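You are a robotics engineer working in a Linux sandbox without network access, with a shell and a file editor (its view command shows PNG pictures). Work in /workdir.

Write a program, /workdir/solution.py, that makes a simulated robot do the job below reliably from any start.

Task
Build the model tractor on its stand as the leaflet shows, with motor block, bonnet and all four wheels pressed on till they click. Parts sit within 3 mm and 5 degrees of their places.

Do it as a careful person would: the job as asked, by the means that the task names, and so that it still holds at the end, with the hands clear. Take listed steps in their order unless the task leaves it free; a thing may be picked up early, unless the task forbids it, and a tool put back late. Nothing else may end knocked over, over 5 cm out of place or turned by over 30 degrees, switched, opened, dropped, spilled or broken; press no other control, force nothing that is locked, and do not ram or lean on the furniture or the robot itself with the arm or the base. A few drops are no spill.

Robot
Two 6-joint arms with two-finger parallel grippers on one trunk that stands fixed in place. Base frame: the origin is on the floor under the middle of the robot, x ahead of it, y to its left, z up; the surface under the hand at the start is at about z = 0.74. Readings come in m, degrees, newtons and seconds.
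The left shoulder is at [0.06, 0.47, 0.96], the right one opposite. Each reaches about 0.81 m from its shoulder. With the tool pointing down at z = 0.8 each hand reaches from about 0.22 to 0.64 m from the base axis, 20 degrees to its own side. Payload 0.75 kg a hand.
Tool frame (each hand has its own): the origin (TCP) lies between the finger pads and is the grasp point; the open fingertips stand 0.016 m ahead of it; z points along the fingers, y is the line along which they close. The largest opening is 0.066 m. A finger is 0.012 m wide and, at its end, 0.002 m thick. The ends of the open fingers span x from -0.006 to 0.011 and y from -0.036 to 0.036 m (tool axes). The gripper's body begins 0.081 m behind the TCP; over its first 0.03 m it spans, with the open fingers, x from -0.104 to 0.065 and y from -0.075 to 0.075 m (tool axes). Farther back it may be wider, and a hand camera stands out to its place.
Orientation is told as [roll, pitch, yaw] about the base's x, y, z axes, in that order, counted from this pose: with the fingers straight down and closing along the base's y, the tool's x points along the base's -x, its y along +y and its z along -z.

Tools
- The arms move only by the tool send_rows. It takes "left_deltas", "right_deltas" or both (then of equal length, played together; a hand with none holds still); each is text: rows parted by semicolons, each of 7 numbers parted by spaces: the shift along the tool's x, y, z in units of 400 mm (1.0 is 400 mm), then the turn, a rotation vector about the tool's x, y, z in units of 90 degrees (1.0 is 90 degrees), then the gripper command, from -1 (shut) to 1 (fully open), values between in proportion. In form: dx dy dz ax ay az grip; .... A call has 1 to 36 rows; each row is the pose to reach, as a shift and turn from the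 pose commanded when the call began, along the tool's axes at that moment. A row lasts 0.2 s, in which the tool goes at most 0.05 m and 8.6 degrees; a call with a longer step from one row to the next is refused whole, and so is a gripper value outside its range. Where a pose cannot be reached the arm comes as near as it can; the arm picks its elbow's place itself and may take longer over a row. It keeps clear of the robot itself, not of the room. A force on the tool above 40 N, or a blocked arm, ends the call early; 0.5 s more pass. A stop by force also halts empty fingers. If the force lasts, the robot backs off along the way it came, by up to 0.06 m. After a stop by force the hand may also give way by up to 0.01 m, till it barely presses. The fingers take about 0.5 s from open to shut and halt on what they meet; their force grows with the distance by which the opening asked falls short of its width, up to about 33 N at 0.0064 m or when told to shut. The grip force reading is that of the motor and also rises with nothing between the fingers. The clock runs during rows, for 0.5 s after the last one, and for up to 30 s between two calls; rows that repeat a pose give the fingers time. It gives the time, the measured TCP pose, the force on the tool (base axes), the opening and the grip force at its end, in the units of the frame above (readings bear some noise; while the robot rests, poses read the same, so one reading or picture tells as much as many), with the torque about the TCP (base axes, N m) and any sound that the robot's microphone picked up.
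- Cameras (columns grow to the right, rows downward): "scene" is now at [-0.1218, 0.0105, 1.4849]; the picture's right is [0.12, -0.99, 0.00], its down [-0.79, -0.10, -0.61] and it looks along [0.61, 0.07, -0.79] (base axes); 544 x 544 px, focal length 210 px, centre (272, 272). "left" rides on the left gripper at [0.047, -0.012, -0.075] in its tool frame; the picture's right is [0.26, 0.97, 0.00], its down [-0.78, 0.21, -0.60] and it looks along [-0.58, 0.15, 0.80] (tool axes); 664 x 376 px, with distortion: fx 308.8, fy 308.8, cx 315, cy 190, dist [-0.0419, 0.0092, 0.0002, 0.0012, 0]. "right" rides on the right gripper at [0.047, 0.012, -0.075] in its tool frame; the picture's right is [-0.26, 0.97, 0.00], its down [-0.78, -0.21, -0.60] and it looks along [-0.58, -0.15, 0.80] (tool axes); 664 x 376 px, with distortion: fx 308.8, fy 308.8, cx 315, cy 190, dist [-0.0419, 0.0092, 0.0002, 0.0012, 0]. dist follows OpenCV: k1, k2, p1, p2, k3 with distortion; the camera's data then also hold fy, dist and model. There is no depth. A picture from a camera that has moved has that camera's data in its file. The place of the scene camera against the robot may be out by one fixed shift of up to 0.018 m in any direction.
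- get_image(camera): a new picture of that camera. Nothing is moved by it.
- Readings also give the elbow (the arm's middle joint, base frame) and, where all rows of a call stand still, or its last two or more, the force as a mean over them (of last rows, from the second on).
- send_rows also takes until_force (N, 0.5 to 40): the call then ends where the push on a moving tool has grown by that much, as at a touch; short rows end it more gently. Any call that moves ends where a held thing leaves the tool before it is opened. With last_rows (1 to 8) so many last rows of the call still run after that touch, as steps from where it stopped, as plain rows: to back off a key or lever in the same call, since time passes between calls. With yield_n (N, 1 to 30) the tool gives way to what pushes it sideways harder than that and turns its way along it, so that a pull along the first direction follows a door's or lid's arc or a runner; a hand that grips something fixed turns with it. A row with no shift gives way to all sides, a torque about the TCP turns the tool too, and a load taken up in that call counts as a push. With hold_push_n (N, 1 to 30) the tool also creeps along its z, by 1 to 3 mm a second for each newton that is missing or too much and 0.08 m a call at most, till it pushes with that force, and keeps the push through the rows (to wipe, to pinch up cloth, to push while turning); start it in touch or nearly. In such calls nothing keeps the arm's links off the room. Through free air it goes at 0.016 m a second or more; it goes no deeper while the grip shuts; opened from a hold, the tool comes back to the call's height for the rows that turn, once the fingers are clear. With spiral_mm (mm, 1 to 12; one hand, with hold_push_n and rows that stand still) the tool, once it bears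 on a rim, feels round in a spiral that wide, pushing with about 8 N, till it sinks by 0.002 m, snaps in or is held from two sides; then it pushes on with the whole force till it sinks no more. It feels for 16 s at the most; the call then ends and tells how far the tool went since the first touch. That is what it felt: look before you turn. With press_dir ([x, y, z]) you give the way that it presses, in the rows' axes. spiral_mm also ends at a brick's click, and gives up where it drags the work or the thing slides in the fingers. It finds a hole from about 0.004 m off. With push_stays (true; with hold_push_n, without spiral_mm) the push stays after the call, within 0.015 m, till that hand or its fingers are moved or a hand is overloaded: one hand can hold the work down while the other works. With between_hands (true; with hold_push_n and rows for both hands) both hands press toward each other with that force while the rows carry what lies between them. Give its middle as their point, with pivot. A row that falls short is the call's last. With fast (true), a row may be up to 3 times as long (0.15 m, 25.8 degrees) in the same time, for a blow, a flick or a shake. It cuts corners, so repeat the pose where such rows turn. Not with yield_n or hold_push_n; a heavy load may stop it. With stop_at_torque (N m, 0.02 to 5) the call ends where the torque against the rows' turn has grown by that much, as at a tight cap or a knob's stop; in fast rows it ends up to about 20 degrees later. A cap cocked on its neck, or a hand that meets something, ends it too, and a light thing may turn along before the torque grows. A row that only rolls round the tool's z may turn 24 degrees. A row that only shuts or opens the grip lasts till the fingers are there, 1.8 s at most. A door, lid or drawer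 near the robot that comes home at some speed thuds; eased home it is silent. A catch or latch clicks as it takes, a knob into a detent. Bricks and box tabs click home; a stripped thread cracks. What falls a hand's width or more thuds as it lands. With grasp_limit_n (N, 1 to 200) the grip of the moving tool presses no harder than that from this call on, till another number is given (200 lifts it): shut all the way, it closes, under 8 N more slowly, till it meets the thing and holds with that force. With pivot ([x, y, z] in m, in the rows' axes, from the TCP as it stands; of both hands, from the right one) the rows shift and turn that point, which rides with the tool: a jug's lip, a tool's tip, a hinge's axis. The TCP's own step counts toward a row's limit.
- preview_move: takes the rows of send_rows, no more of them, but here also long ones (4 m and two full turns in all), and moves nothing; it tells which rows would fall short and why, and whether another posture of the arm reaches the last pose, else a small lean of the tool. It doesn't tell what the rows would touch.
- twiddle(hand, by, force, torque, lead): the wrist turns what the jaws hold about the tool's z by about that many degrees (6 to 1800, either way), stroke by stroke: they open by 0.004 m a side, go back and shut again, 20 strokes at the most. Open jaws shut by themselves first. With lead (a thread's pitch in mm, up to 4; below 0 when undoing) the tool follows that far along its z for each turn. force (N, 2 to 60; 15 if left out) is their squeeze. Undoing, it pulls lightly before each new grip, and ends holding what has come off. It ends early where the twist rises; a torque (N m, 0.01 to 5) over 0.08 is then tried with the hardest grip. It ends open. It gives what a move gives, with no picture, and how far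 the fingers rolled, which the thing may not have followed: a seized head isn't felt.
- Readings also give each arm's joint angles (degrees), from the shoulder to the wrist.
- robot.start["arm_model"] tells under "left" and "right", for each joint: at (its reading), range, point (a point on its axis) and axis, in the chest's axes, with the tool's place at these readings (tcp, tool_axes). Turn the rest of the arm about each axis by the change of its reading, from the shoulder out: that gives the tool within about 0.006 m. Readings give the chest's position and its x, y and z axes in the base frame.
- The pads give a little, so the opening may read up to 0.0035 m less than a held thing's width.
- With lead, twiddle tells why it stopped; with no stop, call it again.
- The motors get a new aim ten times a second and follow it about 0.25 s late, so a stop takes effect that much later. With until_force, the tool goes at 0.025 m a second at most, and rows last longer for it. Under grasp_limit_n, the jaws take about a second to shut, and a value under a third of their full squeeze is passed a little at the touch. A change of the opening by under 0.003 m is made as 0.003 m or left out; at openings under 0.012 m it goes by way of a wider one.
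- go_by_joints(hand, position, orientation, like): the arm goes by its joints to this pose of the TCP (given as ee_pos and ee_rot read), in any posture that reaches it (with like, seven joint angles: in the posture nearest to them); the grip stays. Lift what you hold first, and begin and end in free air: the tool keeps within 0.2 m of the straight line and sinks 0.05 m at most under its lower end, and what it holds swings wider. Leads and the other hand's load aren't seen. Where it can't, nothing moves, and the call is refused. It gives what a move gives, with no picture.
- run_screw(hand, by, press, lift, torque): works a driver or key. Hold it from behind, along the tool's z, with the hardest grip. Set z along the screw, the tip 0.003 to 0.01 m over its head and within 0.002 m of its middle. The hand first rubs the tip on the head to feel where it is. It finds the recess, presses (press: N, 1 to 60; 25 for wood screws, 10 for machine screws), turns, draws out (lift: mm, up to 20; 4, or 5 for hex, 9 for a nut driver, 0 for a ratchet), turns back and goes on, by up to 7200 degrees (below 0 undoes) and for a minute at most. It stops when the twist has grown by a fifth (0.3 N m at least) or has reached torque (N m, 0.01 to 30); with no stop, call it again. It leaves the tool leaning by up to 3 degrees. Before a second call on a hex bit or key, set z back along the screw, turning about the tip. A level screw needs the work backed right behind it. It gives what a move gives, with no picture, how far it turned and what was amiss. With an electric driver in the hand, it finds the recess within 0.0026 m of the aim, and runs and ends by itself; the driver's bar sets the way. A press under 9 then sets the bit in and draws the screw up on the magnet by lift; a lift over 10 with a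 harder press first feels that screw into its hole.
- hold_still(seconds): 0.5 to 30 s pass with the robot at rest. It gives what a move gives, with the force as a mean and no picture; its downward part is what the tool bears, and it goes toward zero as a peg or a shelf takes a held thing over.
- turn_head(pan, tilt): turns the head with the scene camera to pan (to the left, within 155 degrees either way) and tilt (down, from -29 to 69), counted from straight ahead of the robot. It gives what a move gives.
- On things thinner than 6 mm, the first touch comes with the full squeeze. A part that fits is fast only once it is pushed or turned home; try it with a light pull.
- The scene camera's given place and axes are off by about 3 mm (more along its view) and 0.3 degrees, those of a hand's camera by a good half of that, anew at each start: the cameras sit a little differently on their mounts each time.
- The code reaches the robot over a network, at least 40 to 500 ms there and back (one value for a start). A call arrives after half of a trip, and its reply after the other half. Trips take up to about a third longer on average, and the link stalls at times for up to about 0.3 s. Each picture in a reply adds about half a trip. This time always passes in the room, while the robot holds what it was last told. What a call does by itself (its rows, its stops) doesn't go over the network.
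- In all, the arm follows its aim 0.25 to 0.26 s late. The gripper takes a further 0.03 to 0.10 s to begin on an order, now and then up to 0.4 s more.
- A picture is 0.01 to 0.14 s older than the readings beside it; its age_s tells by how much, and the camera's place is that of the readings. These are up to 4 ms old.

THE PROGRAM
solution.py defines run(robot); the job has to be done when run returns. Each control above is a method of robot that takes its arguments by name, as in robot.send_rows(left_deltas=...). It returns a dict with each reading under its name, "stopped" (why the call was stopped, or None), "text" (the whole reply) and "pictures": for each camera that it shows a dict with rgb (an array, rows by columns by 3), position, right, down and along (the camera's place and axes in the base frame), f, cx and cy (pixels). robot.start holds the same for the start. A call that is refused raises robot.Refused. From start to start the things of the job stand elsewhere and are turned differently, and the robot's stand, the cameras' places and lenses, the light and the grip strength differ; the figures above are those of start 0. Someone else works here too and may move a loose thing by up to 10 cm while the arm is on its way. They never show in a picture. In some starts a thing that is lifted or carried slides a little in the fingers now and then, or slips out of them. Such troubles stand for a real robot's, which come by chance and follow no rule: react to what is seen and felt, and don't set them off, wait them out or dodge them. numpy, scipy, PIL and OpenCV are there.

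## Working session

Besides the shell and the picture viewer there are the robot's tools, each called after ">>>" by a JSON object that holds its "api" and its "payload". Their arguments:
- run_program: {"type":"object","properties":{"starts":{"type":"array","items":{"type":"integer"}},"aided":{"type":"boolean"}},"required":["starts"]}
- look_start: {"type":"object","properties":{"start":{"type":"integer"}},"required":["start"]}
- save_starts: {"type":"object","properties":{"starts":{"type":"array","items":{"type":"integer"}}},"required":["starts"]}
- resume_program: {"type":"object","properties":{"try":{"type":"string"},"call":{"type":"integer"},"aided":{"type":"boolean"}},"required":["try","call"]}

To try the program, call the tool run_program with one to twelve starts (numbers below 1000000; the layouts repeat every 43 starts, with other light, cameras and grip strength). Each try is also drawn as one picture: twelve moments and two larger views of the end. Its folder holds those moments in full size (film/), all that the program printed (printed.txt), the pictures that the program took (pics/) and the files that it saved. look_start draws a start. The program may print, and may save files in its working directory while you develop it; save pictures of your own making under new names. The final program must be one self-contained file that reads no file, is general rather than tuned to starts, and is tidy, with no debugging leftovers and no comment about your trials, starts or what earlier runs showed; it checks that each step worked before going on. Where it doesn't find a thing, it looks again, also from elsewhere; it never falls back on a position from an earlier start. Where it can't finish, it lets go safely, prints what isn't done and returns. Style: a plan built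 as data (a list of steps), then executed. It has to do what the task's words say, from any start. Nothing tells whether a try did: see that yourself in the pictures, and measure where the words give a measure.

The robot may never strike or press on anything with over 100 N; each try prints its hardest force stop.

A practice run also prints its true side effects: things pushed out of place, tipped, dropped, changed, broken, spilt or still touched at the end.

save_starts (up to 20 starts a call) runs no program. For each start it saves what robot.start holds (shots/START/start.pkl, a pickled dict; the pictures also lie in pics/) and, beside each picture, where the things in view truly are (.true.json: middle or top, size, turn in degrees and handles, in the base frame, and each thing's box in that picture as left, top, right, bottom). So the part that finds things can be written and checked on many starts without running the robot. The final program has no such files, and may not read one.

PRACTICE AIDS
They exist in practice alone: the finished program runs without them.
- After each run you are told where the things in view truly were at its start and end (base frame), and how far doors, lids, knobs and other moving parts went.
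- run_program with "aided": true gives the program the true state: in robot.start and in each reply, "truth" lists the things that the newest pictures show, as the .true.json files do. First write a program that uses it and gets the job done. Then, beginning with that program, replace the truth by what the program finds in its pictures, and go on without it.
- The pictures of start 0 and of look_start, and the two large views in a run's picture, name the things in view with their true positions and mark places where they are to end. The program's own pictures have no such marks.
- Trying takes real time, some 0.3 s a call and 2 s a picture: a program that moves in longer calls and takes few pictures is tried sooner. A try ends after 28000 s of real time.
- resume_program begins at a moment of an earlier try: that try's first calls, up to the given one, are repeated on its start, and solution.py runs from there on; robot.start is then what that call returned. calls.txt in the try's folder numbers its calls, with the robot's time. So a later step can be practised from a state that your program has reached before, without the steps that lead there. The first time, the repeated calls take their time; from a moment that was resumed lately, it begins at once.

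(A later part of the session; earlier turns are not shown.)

```bash
cd /workdir && cat src/e_arms.py src/h_ways.py
```

```text
# ---------------------------------------------------------------- the arms


def about(axis, radians):
    c, s = np.cos(radians), np.sin(radians)
    return np.array([[[1, 0, 0], [0, c, -s], [0, s, c]], [[c, 0, s], [0, 1, 0], [-s, 0, c]],
                     [[c, -s, 0], [s, c, 0], [0, 0, 1]]][axis])


class Linkage:
    """An arm's geometry: waist, shoulder, elbow and a wrist of three joints. Angles are in radians."""
    JOINTS = ((2, -1), (1, 1), (1, 1), (0, -1), (1, 1), (0, -1))
    DRIVEN = [0, 1, 3, 4, 5, 6]
    FLANGE = np.array([-Z, Y, X]).T

    def __init__(self, model, chest):
        points = apply(chest, np.array(model['point']) * 1000)
        tool = chest @ squared_up(model['tool_axes'], np.array(model['tcp']) * 1000)
        self.shoulder = points[1]
        self.upper, self.fore, self.hand = np.linalg.norm(np.diff([*points[[1, 3, 5]], tool[:3, 3]], axis=0), axis=1)
        room = np.radians(np.array(model['range']) - np.array(model['at'])[:, None])[self.DRIVEN]
        axes = np.array(model['axis'])[self.DRIVEN] @ chest[:3, :3].T
        room *= np.sign((self.motion(self.angles(tool))[1][3:].T * axes).sum(1))[:, None]
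        self.lowest, self.highest = np.sort(self.angles(tool)[:, None] + room).T

    def tool(self, angles):
        return self.motion(angles)[0]

    def motion(self, angles):
        """The tool's pose, and how it shifts and turns in the base frame with each joint."""
        rotation, place, axes, pivots = np.eye(3), self.shoulder, [], []
        for (axis, sign), value, length in zip(self.JOINTS, angles, (0, self.upper, self.fore, 0, 0, self.hand)):
            axes.append(rotation[:, axis] * sign)
            pivots.append(place)
            rotation = rotation @ about(axis, sign * value)
            place = place + rotation[:, 0] * length
        return pose(rotation @ self.FLANGE, place), np.c_[np.cross(axes, place - pivots), axes].T

    def wrist(self, tool):
        return tool[..., :3, 3] - self.hand * tool[..., :3, 2] - self.shoulder

    def angles(self, tool):
        """The joint angles for one pose or for an array of poses."""
        x, y, z = np.moveaxis(self.wrist(tool), -1, 0)
        a, b = self.upper, self.fore
        bend = np.arccos(np.clip((x * x + y * y + z * z - a * a - b * b) / (2 * a * b), -1, 1))
        waist = np.arctan2(y, x)
        pitch = bend - np.arctan2(z, np.hypot(x, y)) - np.arctan2(b * np.sin(bend), a + b * np.cos(bend))
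        cw, sw, cp, sp = np.cos(waist), np.sin(waist), np.cos(pitch), np.sin(pitch)
        forearm = np.stack([cw * cp, sw * cp, -sp, -sw, cw, 0 * cw, cw * sp, sw * sp, cp], -1).reshape(*x.shape, 3, 3)
        n = forearm @ tool[..., :3, :3] @ self.FLANGE.T
        return np.stack([-waist, pitch - bend, bend, -np.arctan2(n[..., 1, 0], -n[..., 2, 0]),
                         np.arccos(np.clip(n[..., 0, 0], -1, 1)), -np.arctan2(n[..., 0, 1], n[..., 0, 2])], -1)

    def spare(self, tool):
        """How far poses lie inside the arm's reach: in mm of stretch, or in half degrees of the tightest joint."""
        angles, stretch = self.angles(tool), np.linalg.norm(self.wrist(tool), axis=-1)
        joints = np.minimum(np.minimum(angles - self.lowest, self.highest - angles).min(-1) - 0.14, angles[..., 4] - 0.2)
        return np.minimum(np.minimum(stretch - 200, self.upper + self.fore - 14 - stretch), np.degrees(joints) * 2)

    def reaches(self, tool):
        return self.spare(tool) > 0


# ---------------------------------------------------------------- what the robot believes


class Belief:
    """A Kalman filter over the arms' errors, the cameras' mounts and the poses of the things."""
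    SIZE = 180

    def __init__(self):
        self.members = []
        self.covariance = np.zeros((self.SIZE, self.SIZE))

    def enrol(self, member, covariance):
        first = self.members[-1].slot.stop if self.members else 0
        member.belief, member.slot = self, slice(first, first + len(covariance))
        self.members.append(member)
        self.covariance[member.slot, member.slot] = covariance

    def rewrite(self, slot, rows, noise):
        """Makes one member's error a linear function of all errors, plus fresh noise."""
        change = np.eye(self.SIZE)
        change[slot] = rows
        self.covariance = change @ self.covariance @ change.T
        self.covariance[slot, slot] += noise

    def relation(self, viewer, frame):
        """The pose of frame in viewer, its covariance and how it depends on all errors."""
        viewer_pose, viewer_rows = viewer.linearised() if viewer else (np.eye(4), np.zeros((6, self.SIZE)))
        frame_pose, frame_rows = frame.linearised()
        relative = inverse(viewer_pose) @ frame_pose
        rows = frame_rows - adjoint(inverse(relative)) @ viewer_rows
        return relative, rows @ self.covariance @ rows.T + spread(0.05, 0.03), rows

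    def absorb(self, viewer, frame, fit):
        """Takes in a fit that was made against the relation of these two."""
        expected, prior, rows = self.relation(viewer, frame)
        gain = self.covariance @ rows.T @ np.linalg.inv(prior)
        posterior = np.linalg.inv(np.linalg.inv(prior) + fit.information)
        self.covariance = self.covariance - gain @ (prior - posterior) @ gain.T
        self.covariance = (self.covariance + self.covariance.T) / 2
        corrections = gain @ untwist(inverse(expected) @ fit.in_camera)
        for member in self.members:
            member.correct(corrections[member.slot])

    def constrain(self, viewer, frame, jacobian, misses, spreads):
        """Takes in that some measures of the frame's pose in viewer should grow by misses."""
        expected, prior, _ = self.relation(viewer, frame)
        weighted = np.transpose(jacobian) / np.square(spreads)
        step = np.linalg.solve(np.linalg.inv(prior) + weighted @ jacobian, weighted @ misses)
        self.absorb(viewer, frame, Fit(expected @ twist(step), weighted @ jacobian, 1.0, 0))


class Frame:
    """An estimated pose that rides on a parent (an arm or another frame) or stands on the table."""

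    def __init__(self, belief, parent, local, covariance):
        self.parent, self.local = parent, local
        belief.enrol(self, covariance)

    @property
    def pose(self):
        return self.parent.pose @ self.local if self.parent else self.local

    def linearised(self):
        rows = np.zeros((6, Belief.SIZE))
        if self.parent:
            rows = adjoint(inverse(self.local)) @ self.parent.linearised()[1]
        rows[:, self.slot] += np.eye(6)
        return self.pose, rows

    def correct(self, step):
        self.local = self.local @ twist(step)

    def own(self, covariance, axes):
        """A covariance that is given in other axes, in the frame's own."""
        carry = adjoint(inverse(self.pose) @ axes)
        return carry @ covariance @ carry.T

    def loosen(self, covariance, axes):
        self.belief.covariance[self.slot, self.slot] += self.own(covariance, axes)

    def restart(self, parent, local, covariance, axes):
        self.parent, self.local = parent, local
        self.belief.rewrite(self.slot, 0, self.own(covariance, axes))

    def hand_to(self, parent):
        """The frame stays where it is and rides on another parent from now on."""
        where, rows = self.linearised()
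        self.parent, self.local = parent, inverse(parent.pose) @ where if parent else where
        if parent:
            rows = rows - adjoint(inverse(self.local)) @ parent.linearised()[1]
        self.belief.rewrite(self.slot, rows, 0)


# ---------------------------------------------------------------- the robot

WIDEST = 66.0


def read_tool(readings, name):
    rotation = Rotation.from_euler('xyz', readings[name + '_ee_rot'], degrees=True).as_matrix()
    return pose(rotation @ np.diag([-1.0, 1, -1]), np.array(readings[name + '_ee_pos']) * 1000)


@lru_cache(maxsize=None)
def finger_model(gap):
    return Model(fingers(gap))


@lru_cache(maxsize=None)
def hand_model(gap):
    return Model(hand(gap))


class Arm(Linkage):
    """One arm. Its true joint angles are the read ones plus a fixed offset and a wobble that changes with posture."""
    OFFSET = np.radians([1.0, 1.0, 1.0, 3.5, 3.5, 3.5])
    WOBBLE = np.radians([0.06, 0.12, 0.15, 0.3, 0.3, 0.3])
    TRAIL = np.radians([[0.08, 0.4, 0.45, 0.15, 0.05, 0.1], [-0.08, -1.3, -0.2, -0.15, -0.25, -0.1]])

    def __init__(self, name, start, belief):
        super().__init__(start['arm_model'][name], squared_up(start['chest axes'], np.array(start['chest position']) * 1000))
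        self.name, self.side = name, np.sign(self.shoulder[1])
        self.aim, self.aim_exact = read_tool(start, name), True
        self.read = self.angles(self.aim)
        self.errors, self.lag, self.trim = np.zeros((2, 6)), np.zeros(6), np.zeros(6)
        self.opening, self.cast = WIDEST, np.array([1.03, 1.0, 0.96])
        belief.enrol(self, np.diag(np.r_[self.OFFSET, self.WOBBLE] ** 2))
        self.camera = Frame(belief, self, inverse(self.aim) @ Picture(start['pictures'][name]).read_pose, spread(1.7, 0.18))
        self.update(start)

    @property
    def joints(self):
        return self.read + self.errors.sum(0)

    @property
    def pose(self):
        return self.tool(self.joints)

    def linearised(self):
        tool, jacobian = self.motion(self.joints)
        rows = np.zeros((6, Belief.SIZE))
        rows[:, self.slot] = np.tile(np.kron(np.eye(2), tool[:3, :3].T) @ jacobian, 2)
        return tool, rows

    def correct(self, step):
        self.errors += step.reshape(2, 6)

    def update(self, readings):
        read = self.angles(read_tool(readings, self.name))
        kept = np.exp(-abs(read - self.read).sum())
        wobble = slice(self.slot.start + 6, self.slot.stop)
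        self.belief.rewrite(wobble, np.eye(Belief.SIZE)[wobble] * kept, np.diag(self.WOBBLE ** 2) * (1 - kept ** 2))
        self.errors[1] *= kept
        self.read, self.gap = read, readings[self.name + '_finger_gap'] * 1000
        self.force = np.array(readings[self.name + '_ft_force'])

    def orders_for(self, path):
        """The joint angles to command for a path: friction makes each joint trail by the way that it turns."""
        orders = []
        for before, joints in zip([self.joints] + path, path):
            turning = np.clip((joints - before) / 0.008, -1, 1)
            self.lag = self.lag + abs(turning) * (np.where(turning > 0, *self.TRAIL) - self.lag)
            orders.append(joints - self.errors.sum(0) + self.lag + self.trim)
        return orders

    def rows(self, aims):
        steps = [untwist(inverse(self.aim) @ aim) / ([400] * 3 + [np.pi / 2] * 3) for aim in aims]
        return '; '.join(' '.join(f'{value:.6f}' for value in (*step, self.opening / WIDEST * 2 - 1)) for step in steps)

    def aims_through(self, orders, pace):
        """Commanded poses, one a row, along a path in joint space; pace is the longest step in mm."""
        aims, before = [], self.angles(self.aim)
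        for order in orders:
            samples = [self.tool(joints) for joints in np.linspace(before, order, 5)]
            mm, degrees = 4 * np.max([apart(a, b) for a, b in zip(samples, samples[1:])], axis=0)
            count = max(1, int(np.ceil(max(mm / pace, degrees / 7.5, abs(order - before).max() / 0.2))))
            aims += [self.tool(joints) for joints in np.linspace(before, order, count + 1)[1:]]
            before = order
        return aims


class Rig:
    """The robot's controls, with the book-keeping that they need."""

    def __init__(self, robot):
        self.robot, self.belief, self.heard = robot, Belief(), ''
        self.arms = self.left, self.right = [Arm(name, robot.start, self.belief) for name in ('left', 'right')]

    def other(self, arm):
        return self.right if arm is self.left else self.left

    def note(self, reply):
        for arm in self.arms:
            arm.update(reply)
        self.reply = reply
        return reply['stopped']

    def play(self, paths, **options):
        """Sends commanded poses, given for each arm that is to move. True if the motion was stopped."""
        length = max(map(len, paths.values()))
        paths = {arm: aims + aims[-1:] * (length - len(aims)) for arm, aims in paths.items()}
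        for first in range(0, length, 36):
            pieces = {arm: aims[first:first + 36] for arm, aims in paths.items()}
            stopped = self.note(self.robot.send_rows(**{arm.name + '_deltas': arm.rows(aims) for arm, aims in pieces.items()},
                                                     **options))
            for arm, aims in pieces.items():
                if stopped:
                    line = [between(a, b, share) for a, b in zip([arm.aim] + aims, aims) for share in np.arange(0, 1, 0.1)]
                    reached = arm.tool(arm.read)[:3, 3]
                    arm.aim, arm.aim_exact = min(line, key=lambda aim: np.linalg.norm(aim[:3, 3] - reached)), False
                else:
                    arm.aim = aims[-1]
            if stopped:
                return True
        return False

    def follow(self, arm, path, pace=42.0, **options):
        """Moves through a list of true joint angles."""
        return self.play({arm: arm.aims_through(arm.orders_for(path), pace)}, **options)

    def grip(self, arm, opening):
        arm.opening = min(opening, WIDEST)
        self.play({arm: [arm.aim]})

    def resync(self, arm):
        """After a stop the commanded pose is known only roughly; an absolute move in free air makes it exact."""
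        if not arm.aim_exact:
            angles = Rotation.from_matrix(arm.aim[:3, :3] @ np.diag([-1.0, 1, -1])).as_euler('xyz', degrees=True)
            arm.aim_exact = not self.note(self.robot.go_by_joints(
                hand=arm.name, position=list(arm.aim[:3, 3] / 1000), orientation=list(angles)))

    def picture(self, arm):
        return self.develop(arm, Picture(self.robot.get_image(camera=arm.name)['pictures'][arm.name]))

    def develop(self, arm, picture):
        """Gives a picture its pose, the fingers' place in it and the table's white."""
        picture.pose = arm.camera.pose
        picture.block(finger_model(round(arm.gap, 1)), arm.pose)
        picture.block(hand_model(round(self.other(arm).gap)), self.other(arm).pose)
        grid = picture.grid(6).reshape(-1, 2)
        x, y, _ = picture.ground(grid).T
        column, row = grid[picture.shows(grid) & (x > 260) & (x < 660) & (abs(y) < 480)].T
        if len(row) > 50:
            rgb = cv2.blur(picture.rgb, (3, 3))[row, column]
            red = rgb[:, 0] / arm.cast[0]
            picture.white = (arm.cast * np.percentile(red[red > 0.5 * np.percentile(red, 93)], 60)).astype(np.float32)
            bright, red_over_green, green_over_blue = picture.tones(rgb).T
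            table = rgb[(bright > -0.25) & (abs(red_over_green) < 0.08) & (abs(green_over_blue) < 0.1) & (rgb.max(1) < 250)]
            if len(table) > 100:
                arm.cast += (np.median(table / table[:, 1:2], axis=0) - arm.cast) * len(table) / (len(table) + 1000)
        return picture


# ---------------------------------------------------------------- choosing how to take a part to its place

REGRASP = 45.0


def strain(arm, tools):
    """What is to be said against each of these tool poses; infinite where the arm cannot work there."""
    lean = np.degrees(np.arccos(np.clip(-tools[..., 2, 2], -1, 1)))
    spare = np.min([arm.spare(near) for near in (tools, tools @ shift(z=-30), shift(z=30) @ tools)], axis=0)
    return np.where((spare > 0) & (lean < 76), 0.006 * lean ** 2 + 0.5 * np.clip(20 - spare, 0, None), np.inf)


@dataclass
class Hold:
    """An arm's tool pose on a part that stands at some pose."""
    cost: float
    arm: Arm = None
    where: np.ndarray = None
    tool: np.ndarray = None
    width: float = 0.0


NO_HOLD = Hold(np.inf)


class Planner:
    """Finds the cheapest chain of grasps, with stops on the table between them if need be."""

    def __init__(self, arms, kind, goals, stops, space):
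        """goals: the poses at which the part may end. stops: gives (pose, cost) for places to set it down."""
        self.arms, self.kind, self.goals, self.space, self.find_stops = arms, kind, goals, space, stops
        self.tools = np.array([grasp.tool for grasp in kind.grasps])
        self.costs = np.array([grasp.cost for grasp in kind.grasps])
        self.finish = np.array([[self.to_goal(arm, grasp).cost for grasp in kind.grasps] for arm in arms])

    def hold(self, arm, where, grasp, way_out=Z):
        """The best way to have this grasp on the part at this pose."""
        wheres = where @ self.kind.likenesses
        costs = strain(arm, wheres @ grasp.tool)
        hand = hand_model(min(WIDEST, grasp.width + 8))
        for index in np.argsort(costs)[:min(8, np.isfinite(costs).sum())]:
            tool, room = wheres[index] @ grasp.tool, 15.0
            for near in (tool, tool @ shift(z=-12), tool @ shift(z=-28), moved(tool, way_out * 14)):
                room = room if room < 1 else min(room, self.space.room(hand, near))
            if room >= 1:
                return Hold(costs[index] + 4 * max(0, 5 - room), arm, wheres[index], tool, grasp.width)
        return NO_HOLD

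    def to_goal(self, arm, grasp):
        return min((self.hold(arm, goal, grasp, goal[:3, 2]) for goal in self.goals), key=lambda hold: hold.cost)

    def rough(self, where):
        """For each arm and grasp, the cost at this pose with only the table in the way."""
        tools = (where @ self.kind.likenesses)[:, None] @ self.tools
        floor = apply(where, self.kind.model.extremes)[:, 2].min()
        usable = tools[..., 2, 2] < -0.3
        for index, grasp in enumerate(self.kind.grasps):
            lowest = (tools[:, index, 2, :3] @ hand_model(min(WIDEST, grasp.width + 8)).extremes.T).min(1)
            usable[:, index] &= lowest + tools[:, index, 2, 3] > floor + 1.5
        costs = np.full((len(self.arms), *usable.shape), np.inf, np.float32)
        costs[:, usable] = [strain(arm, tools[usable]) for arm in self.arms]
        return costs.min(1)

    @cached_property
    def stops(self):
        """The poses for a stop, what each grasp costs at each, and what it costs to go on from each."""
        wheres, extra = zip(*self.find_stops())
        costs = np.array([self.rough(where) for where in wheres])
        onward = self.finish
        for _ in range(3):
            values = (costs + self.costs + onward).min((1, 2)) + extra + REGRASP
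            onward = np.minimum(self.finish, (costs + values[:, None, None]).min(0))
        return wheres, values, onward

    def cheapest_pick(self, where, onward):
        bounds = self.rough(where) + self.costs + onward
        best = NO_HOLD
        for flat in np.argsort(bounds, axis=None):
            side, index = np.unravel_index(flat, bounds.shape)
            if bounds[side, index] >= best.cost:
                break
            hold = self.hold(self.arms[side], where, self.kind.grasps[index])
            if hold.cost + self.costs[index] + onward[side, index] < best.cost:
                best = replace(hold, cost=hold.cost + self.costs[index] + onward[side, index])
        return best

    def pick(self, where):
        direct = self.cheapest_pick(where, self.finish)
        return direct if direct.cost < 1.4 * REGRASP else self.cheapest_pick(where, self.stops[2])

    def stop(self, arm, grasp):
        """Where best to set down a part that is held by this grasp."""
        wheres, values, onward = self.stops
        bounds = values + strain(arm, np.array(wheres)[:, None] @ self.kind.likenesses @ grasp.tool).min(1)
        best = NO_HOLD
        for index in np.argsort(bounds)[:200]:
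            if bounds[index] >= best.cost - 10:
                break
            hold = self.hold(arm, wheres[index], grasp)
            if hold.cost < np.inf:
                cost = hold.cost + max(values[index], self.cheapest_pick(hold.where, onward).cost + REGRASP)
                best = replace(hold, cost=cost) if cost < best.cost else best
        return best
```

```bash
cd /workdir && cat src/i_skills.py src/j_build.py src/k_plan.py
```

```text
# ---------------------------------------------------------------- looking and moving


class Trouble(Exception):
    """A step cannot be done as things stand."""


class Bench:
    """The robot at the table: what it knows of the things, and how it looks at them and moves among them."""

    def __init__(self, robot, kinds):
        self.rig = Rig(robot)
        self.belief, self.arms = self.rig.belief, self.rig.arms
        self.chassis = Thing(self.belief, CHASSIS)
        self.parts = [Thing(self.belief, kind) for kind in kinds]
        self.ground, self.floor, self.far = Ground(), np.full(CELLS.shape[:2], TABLE + 100), 640.0

    @property
    def things(self):
        """All that is known to stand somewhere; fitted parts count as part of the chassis."""
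        return [thing for thing in (self.chassis, *self.parts) if thing.found and not thing.fitted]

    def load(self, arm):
        return next((thing for thing in self.things if thing.parent is arm), None)

    def space(self, without, hand=None, far=0.0):
        clouds = [apply(thing.pose, thing.model.shell) for thing in self.things if thing is not without]
        if hand:
            clouds.append(apply(hand.pose, hand_model(WIDEST).shell[::3]))
        return Space(clouds, self.floor, max(far, self.far))

    def move(self, arm, path, pace, **options):
        """Moves through tool poses. True if the motion was stopped."""
        stopped = self.rig.follow(arm, [arm.angles(tool) for tool in path], pace, **options)
        self.check_load(arm)
        return stopped

    def check_load(self, arm):
        load = self.load(arm)
        if load and arm.gap < load.held_gap - 7:
            load.hand_to(None)
            load.found = False
            raise Trouble(f'the {load.kind.name} slipped out of the fingers')

    def travel(self, arm, goal):
        self.rig.resync(arm)
        load = self.load(arm)
        bodies = [(hand_model(round(max(arm.gap, arm.opening))), np.eye(4))] + ([(load.model, load.local)] if load else [])
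        far = max(arm.pose[0, 3], goal[0, 3]) + 40
        path = self.space(load, self.rig.other(arm), far).route(arm, goal, bodies)
        if path is None:
            raise Trouble('there is no free way for the hand')
        arm.trim = np.zeros(6)
        if self.move(arm, [arm.tool(joints) for joints in path], 30.0 if load else 42.0):
            raise Trouble('the hand met something on its way')

    def park(self, arm):
        home = shift(300, arm.side * 360, 1020) @ pointing(-arm.side * 20)
        if apart(arm.pose, home)[0] > 40:
            self.travel(arm, home)

    def viewpoint(self, arm, point, distance, azimuth=0.0, lean=0.0, roll=0.0):
        """A free tool pose, as near as may be to the one asked for, that shows the point between the fingertips."""
        eye = arm.camera.local[:3, 3]
        sight = unit(np.array([0, 0, 15.0]) - eye)
        space = self.space(self.load(arm), self.rig.other(arm), point[0] + 20)
        options = itertools.product((0, 12, 24, 36, 48), (1, 0.5, 0), (0, 30, 70, 120))
        for more_lean, share, farther in sorted(options, key=lambda o: o[0] + (1 - o[1]) * 25 + o[2] * 0.4):
            turned = pointing(bearing(arm, point) + azimuth * share, lean + more_lean, roll * share)
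            tool = shift(*point) @ turned @ shift(*-(eye + sight * (distance + farther)))
            if arm.reaches(tool) and space.room(hand_model(WIDEST), tool) > 12:
                return tool
        raise Trouble('no place to look from')

    def look(self, arm, point, distance, **direction):
        viewpoint = self.viewpoint(arm, np.array(point, float), distance, **direction)
        if arm.opening < WIDEST:
            self.rig.grip(arm, WIDEST)
        self.travel(arm, viewpoint)
        return self.rig.picture(arm)

    def measure(self, arm, picture, thing, starts=(None,), spans=(8, 5, 3, 2, 2), least=0.25, others=()):
        """Fits the thing to the picture and, if enough of its edges are found, takes that in."""
        expected, covariance, _ = self.belief.relation(arm.camera, thing)
        others = [(other.model, inverse(arm.camera.pose) @ other.pose) for other in others]
        fits = [fit_edges(picture, thing.model, expected, covariance, spans, start, others) for start in starts]
        fit = max(fits, key=lambda fit: fit.support * min(fit.edges, 0.8 * max(f.edges for f in fits)))
        if fit.support < least:
            return False
        self.belief.absorb(arm.camera, thing, fit)
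        picture.pose = arm.camera.pose
        return True

    def check_fingers(self, arm, picture):
        """Learns from the fingers' outline how the camera sits on the hand."""
        picture.blocked[:] = np.inf
        expected, covariance, _ = self.belief.relation(arm.camera, arm)
        fit = fit_edges(picture, finger_model(round(arm.gap, 1)), expected, covariance, (14, 10, 6, 3, 2))
        fit.information = fit.information * 0.3
        self.belief.absorb(arm.camera, arm, fit)
        self.rig.develop(arm, picture)

    def seek_chassis(self, arm, picture):
        """Finds the chassis on its blue plate in a picture, however it is turned."""
        grid = picture.grid(4)
        blue = likeness(picture.tones(cv2.blur(picture.rgb, (5, 5))[grid[..., 1], grid[..., 0]]), COLOUR_NAMES.index('blue'))
        points = picture.ground(grid[(blue > 0.3) & picture.shows(grid)].tolist() + [[0, 0]])
        points = points[(points[:, 0] > 220) & (points[:, 0] < 680) & (abs(points[:, 1]) < 200)]
        if len(points) < 60:
            return False
        centre = self.chassis.pose[:3, 3] if self.chassis.found else np.median(points, axis=0)
        view = inverse(picture.pose)
        window = Window(picture, apply(view, centre + Z * 44), 190, 4.0)
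        guesses = sorted((window.match(self.chassis.model, view @ shift(*centre) @ turn(Z, yaw)) for yaw in range(0, 360, 8)),
                         key=lambda guess: -guess[0])
        loose = spread(12, 5)
        fits = [fit_edges(picture, self.chassis.model, guess, loose, (14, 12, 10, 8, 6, 4, 3, 2)) for _, guess in guesses[:5]]
        best = max(fits, key=lambda fit: fit.support)
        if not self.chassis.found:
            where = picture.pose @ best.in_camera
            where = shift(*where[:2, 3], TABLE) @ turn(Z, heading(where))
            self.chassis.restart(None, where, spread((40, 40, 0.4), (0.05, 0.05, 10)), where)
        seen = best.edges > 200 and self.measure(arm, picture, self.chassis, [best.in_camera], (4, 3, 2, 2), 0.3)
        self.chassis.found |= seen
        return seen

    def calibrate(self, arm):
        """Finds the chassis and, by seeing it from several sides, the arm's own errors."""
        self.park(self.rig.other(arm))
        for point in ((450, 0), (380, 0), (520, 0), (450, 60), (450, -60)):
            picture = self.look(arm, self.chassis.middle if self.chassis.found else (*point, 770), 290, azimuth=arm.side * 20)
            self.check_fingers(arm, picture)
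            if self.seek_chassis(arm, picture):
                break
        else:
            raise Trouble('the chassis is not to be seen')
        for azimuth, lean, roll in ((0, 0, 0), (0, 10, 50), (0, 10, -50), (arm.side * 40, 25, 0), (0, 20, -arm.side * 100)):
            picture = self.look(arm, self.chassis.middle, 200, azimuth=azimuth, lean=lean, roll=roll)
            if not self.measure(arm, picture, self.chassis, spans=(14, 10, 8, 5, 3, 2, 2), least=0.35):
                self.seek_chassis(arm, picture)

    def survey(self):
        """Looks over both sides of the table, maps it, and finds the parts that are still to be fitted."""
        pictures = []
        for arm in self.arms[::-1]:
            self.park(self.rig.other(arm))
            for x, y in ((370, 90), (470, 170), (610, 160), (600, 340), (460, 370), (310, 400), (300, 230)):
                pictures.append(self.look(arm, (x, arm.side * y, BOARD), 270).without(self.things))
                self.ground.add(pictures[-1])
        self.floor, self.far = self.ground.heights(), self.ground.front + 385
        for part in sorted(self.parts, key=lambda part: EASIEST_FIRST.index(part.kind)):
            if not part.found and self.spot(part, pictures):
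                for picture in pictures:
                    picture.block(part.model, part.pose)

    def spot(self, part, pictures, near=None):
        """Seeks a part anywhere in these pictures."""
        sightings = []
        for point in candidates(pictures, part.kind, self.ground.front, 9):
            search = Search(pictures, part.kind, point)
            if search.pictures and (near is None or np.linalg.norm((point - near)[:2]) < 160):
                sightings = ranked(sightings + [search.refined(search.guesses(2))])
                if sightings[0].support > 0.36:
                    break
        part.found = bool(sightings) and sightings[0].support > 0.2
        if part.found:
            part.restart(None, sightings[0].pose, spread(4, 6), sightings[0].pose)
        return part.found

    def nearer_arm(self, point):
        return min(self.arms, key=lambda arm: np.linalg.norm(arm.shoulder - point))

    def inspect(self, part):
        """Makes sure from two close pictures how a part lies. False if it is not where it was last seen."""
        arm, point = self.nearer_arm(part.middle), part.middle
        self.park(self.rig.other(arm))
        others = [thing for thing in self.things if thing is not part]
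        distance = 135 + part.model.reach
        pictures = [self.look(arm, point, distance, azimuth=azimuth, lean=lean).without(others)
                    for azimuth, lean in ((arm.side * 40, 18), (-arm.side * 25, 3))]
        search = Search(pictures, part.kind, point)
        if len(search.pictures) < 2:
            return False
        best = search.right_way_round(search.refined([Sighting(0, part.pose), *search.guesses(5)]))[0]
        if best.support < 0.22:
            return False
        part.restart(arm.camera, inverse(arm.camera.pose) @ best.pose, spread(1.2, 1.5), best.pose @ shift(*part.model.middle))
        part.hand_to(None)
        self.measure(arm, pictures[-1], part, spans=(3, 2, 2), least=0.2)
        self.settle(part)
        return True

    def settle(self, thing):
        """Takes in that a thing's lowest point touches the table or a board."""
        foot = min(thing.model.extremes, key=lambda point: apply(thing.pose, point)[2])
        at, up = apply(thing.pose, foot), thing.pose[2, :3]
        levels = {min(BOARD, self.floor[cell_of(at + step * 9)]) for step in (X, -X, Y, -Y)}
        miss = min((level - at[2] for level in levels), key=abs)
        if abs(miss) < 6:
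            self.belief.constrain(None, thing, [np.r_[up, np.cross(foot, up)]], [miss], [0.8])

    def locate(self, part):
        """Finds a part where it was, else round about, else anywhere on the table."""
        if part.found and self.inspect(part):
            return
        point, part.found = np.r_[part.middle[:2], BOARD], False
        if np.linalg.norm(point[:2]) > 100:
            arm = self.nearer_arm(point)
            self.park(self.rig.other(arm))
            pictures = [self.look(arm, point + step, 280).without(self.things) for step in 65 * np.array([X, Y, -X, -Y])]
            if self.spot(part, pictures, point) and self.inspect(part):
                return
        part.found = False
        self.survey()
        if not (part.found and self.inspect(part)):
            part.found = False
            raise Trouble(f'the {part.kind.name} is not to be seen')


# ---------------------------------------------------------------- handling the parts


def sideways(vector, way):
    return np.linalg.norm(vector - way * (vector @ way))


class Builder(Bench):
    """Picks parts up, turns them over on the table where it must, and puts them on the tractor."""

    def approach(self, arm, goal, back, point, tolerance, tries=3):
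        """Comes to a pose from a little way back, again and again till the point in the tool is off by little."""
        for attempt in range(tries):
            self.move(arm, [moved(goal, back), moved(goal, back), goal], 10.0)
            miss = apply(arm.pose, point) - apply(goal, point)
            if sideways(miss, unit(back)) < tolerance and np.linalg.norm(miss) < 2.5:
                return True
            arm.trim = arm.trim + np.clip(arm.angles(goal) - arm.joints, -0.04, 0.04) * (0.6 if attempt else 0.9)
        return False

    def pick(self, part, hold):
        arm, grasp = hold.arm, inverse(part.pose) @ hold.tool
        self.park(self.rig.other(arm))
        space = self.space(part, far=part.middle[0] + 30)
        arm.opening = max((min(WIDEST, hold.width + more) for more in (20, 14, 8)),
                          key=lambda gap: min(4, space.room(hand_model(gap), hold.tool)))
        self.travel(arm, hold.tool @ shift(z=-30))
        part.loosen(spread((1, 1, 0.2), (0.3, 0.3, 1)), part.level)
        if not self.measure(arm, self.rig.picture(arm), part, least=0.2):
            raise Trouble(f'the {part.kind.name} is no longer where it was')
        goal = part.pose @ grasp
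        self.approach(arm, goal @ shift(z=-14), -goal[:3, 2] * 16, FINGERTIP, 1.2)
        self.move(arm, [goal], 5.0)
        if np.linalg.norm(arm.pose[:3, 3] - goal[:3, 3]) > 5:
            self.move(arm, [goal @ shift(z=-30)], 10.0)
            raise Trouble(f'the fingers did not get round the {part.kind.name}')
        self.rig.grip(arm, 0)
        if not -6 < arm.gap - hold.width < 4:
            self.let_go(arm, hold.width + 8)
            raise Trouble(f'the fingers did not close on the {part.kind.name} as they should')
        self.take_over(arm, part, grasp)
        self.move(arm, [moved(goal, Z * 30)], 8.0)
        self.watch_load(arm)

    def take_over(self, arm, part, grasp):
        """The fingers have centred the part and squared it with their pads."""
        part.hand_to(arm)
        part.held_gap = arm.gap
        part.loosen(spread((0.6, 4, 0.6), (5, 2, 5)), arm.pose @ shift(*FINGERTIP))
        contact = grasp @ shift(*FINGERTIP)
        misses = -untwist(shift(*-FINGERTIP) @ part.local @ contact)
        self.belief.constrain(arm, part, adjoint(inverse(contact))[[1, 3, 5]], misses[[1, 3, 5]], (0.3, 0.02, 0.02))

    def watch_load(self, arm, picture=None):
        """Sees how the part sits in the fingers now, even if it has slid."""
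        part, picture = self.load(arm), picture or self.rig.picture(arm)
        tips = arm.pose @ shift(*FINGERTIP)
        part.loosen(spread((0.5, 0.1, 0.5), (0.3, 1.5, 0.3)), tips)
        if self.measure(arm, picture, part, least=0.25):
            return True
        part.loosen(spread((4, 0.5, 4), (2, 12, 2)), tips)
        starts = [inverse(arm.camera.pose) @ tips @ shift(x, 0, z) @ turn(Y, degrees) @ inverse(tips) @ part.pose
                  for x, z, degrees in itertools.product((-4, 0, 4), (0, 5), (-14, 0, 14))]
        return self.measure(arm, picture, part, starts, least=0.18)

    def let_go(self, arm, opening, parent=None):
        load = self.load(arm)
        if load:
            load.hand_to(parent)
            load.loosen(spread(1.5, 3), load.level)
        self.rig.grip(arm, opening)
        self.move(arm, [arm.pose @ shift(z=-30)], 10.0)

    def put(self, part, hold):
        arm = hold.arm
        self.park(self.rig.other(arm))
        self.travel(arm, moved(hold.where @ inverse(part.local), Z * 25))
        self.watch_load(arm)
        goal = hold.where @ inverse(part.local)
        self.approach(arm, moved(goal, Z * 7), Z * 18, FINGERTIP, 2.0)
        self.move(arm, [moved(goal, -Z * 2.5)], 3.0)
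        self.let_go(arm, hold.width + 8)

    def stops_for(self, part):
        """Poses on plain ground, well away from everything, in which the part would rest safely."""
        clear = np.ones(CELLS.shape[:2], np.uint8)
        clear[cell_of(self.space(part).points)] = 0
        level, clear = self.ground.level_room(), cv2.distanceTransform(clear, cv2.DIST_L2, 5) * CELL
        worth = np.minimum(level - 0.8 * part.model.reach, 15) + np.minimum(clear - part.model.reach, 45)
        worth[(level < 0.8 * part.model.reach + 4) | (clear < part.model.reach + 12) | (abs(CELLS[..., 1]) > 400)
              | (abs(CELLS[..., 0] - self.ground.front - 200) > 145)] = 0
        for _ in range(12):
            cell = np.unravel_index(worth.argmax(), worth.shape)
            if worth[cell] <= 0:
                break
            for lying, tipping in part.kind.rests:
                for turned in part.kind.unlike([turn(Z, yaw) @ lying for yaw in range(0, 360, 20)] if tipping > 8.5 else [], 7):
                    yield part.kind.standing(turned, *CELLS[cell], self.floor[cell]), 250 / tipping + (60 - worth[cell]) / 3
            worth[np.linalg.norm(CELLS - CELLS[cell], axis=2) < 80] = 0

    def planner(self, part, goals, stops):
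        return Planner(self.arms, part.kind, goals, stops, self.space(part, far=part.middle[0] + 30))

    def held_by(self, part, width):
        return Grasp(inverse(part.local), width, 0.0)

    def fetch(self, part, place):
        """Gets the part into a hand so that it can be put on its place, and gives that hold."""
        for _ in range(4):
            self.locate(part)
            planner = self.planner(part, [self.chassis.pose @ place], lambda: self.stops_for(part))
            hold = planner.pick(part.pose)
            if hold.arm is None:
                raise Trouble(f'there is no way to take the {part.kind.name}')
            self.pick(part, hold)
            grasp = self.held_by(part, hold.width)
            last = planner.to_goal(hold.arm, grasp)
            if last.arm:
                return last
            stop = planner.stop(hold.arm, grasp)
            self.put(part, stop if stop.arm else replace(hold, where=hold.tool @ part.local))
        raise Trouble(f'the {part.kind.name} could not be brought into a usable grip')

    def watch_chassis(self, arm, picture, part):
        self.chassis.loosen(spread((0.2, 0.2, 0), (0, 0, 0.1)), self.chassis.pose)
        return self.measure(arm, picture.without([part]), self.chassis, spans=(10, 6, 4, 3, 2, 2))

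    def watch_fitting(self, arm, part):
        """Measures the held part against the chassis, from its own hand and from the other one."""
        picture = self.rig.picture(arm)
        seen = self.watch_load(arm, picture), self.watch_chassis(arm, picture, part)
        witness = self.rig.other(arm)
        picture = self.rig.picture(witness)
        return seen + (self.watch_chassis(witness, picture, part),
                       self.measure(witness, picture, part, spans=(5, 3, 2, 2), others=[self.chassis]))

    def insert(self, part, hold):
        arm, kind = hold.arm, part.kind
        place, way = inverse(self.chassis.pose) @ hold.where, hold.where[:3, 2]

        def tool_at(height):
            return self.chassis.pose @ place @ shift(z=height) @ inverse(part.local)

        def offset():
            return inverse(self.chassis.pose @ place) @ part.pose

        self.travel(arm, tool_at(kind.travel + 18))
        witness = self.rig.other(arm)
        self.travel(witness, self.viewpoint(witness, hold.where[:3, 3] + way * 15, 190, lean=28))
        self.watch_fitting(arm, part)
        self.approach(arm, tool_at(kind.travel + 3), way * 15, part.local[:3, 3], 0.8, 2)
        self.watch_fitting(arm, part)
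        if np.linalg.norm(offset()[:2, 3]) > 0.45:
            self.approach(arm, tool_at(kind.travel + 3), way * 15, part.local[:3, 3], 0.45, 4)
        self.push_home(arm, part, tool_at, offset)
        self.let_go(arm, hold.width + 8, self.chassis)
        return place

    def attach(self, part, place):
        part.fitted = True
        self.chassis.model = Model(self.chassis.model.solids + [solid.at(place) for solid in part.model.solids])


# ---------------------------------------------------------------- the plan


@dataclass
class Step:
    """One picture of the leaflet: a kind of part and its places in the tractor's axes."""
    kind: Kind
    places: list


def both_sides(x, y, z):
    return [shift(x, side * y, z) @ turn(X, -side * 90) for side in SIDES]


ON_DASH, ON_BONNET = shift(-20.0, 0, 80.2), shift(31.5, 0, 96.0)

PLAN = [
    Step(MOTOR, [shift(23.0, 0, 66.0)]),
    Step(GRILLE, [shift(64.3, 0, 66.0)]),
    Step(DASH, [ON_DASH]),
    Step(BONNET, [ON_BONNET]),
    Step(REAR_WHEEL, both_sides(-61.0, 37.3, 66.0)),
    Step(FRONT_WHEEL, both_sides(58.3, 34.3, 48.0)),
    Step(BALLAST, [shift(87.7, 0, 56.0)]),
    Step(SEAT, [shift(-60.6, 0, 80.2)]),
    Step(MUDGUARD, [shift(-61.0, 27.3, 80.2), shift(-61.0, -27.3, 80.2) @ turn(Z, 180)]),
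    Step(ROLL_BAR, [shift(-86.3, 0, 80.2)]),
    Step(STEERING_WHEEL, [ON_DASH @ COLUMN]),
    Step(AIR_CLEANER, [ON_BONNET @ shift(-16.3, -4.6, 14)]),
    Step(EXHAUST, [ON_BONNET @ shift(18.7, 4.6, 14)]),
]
```

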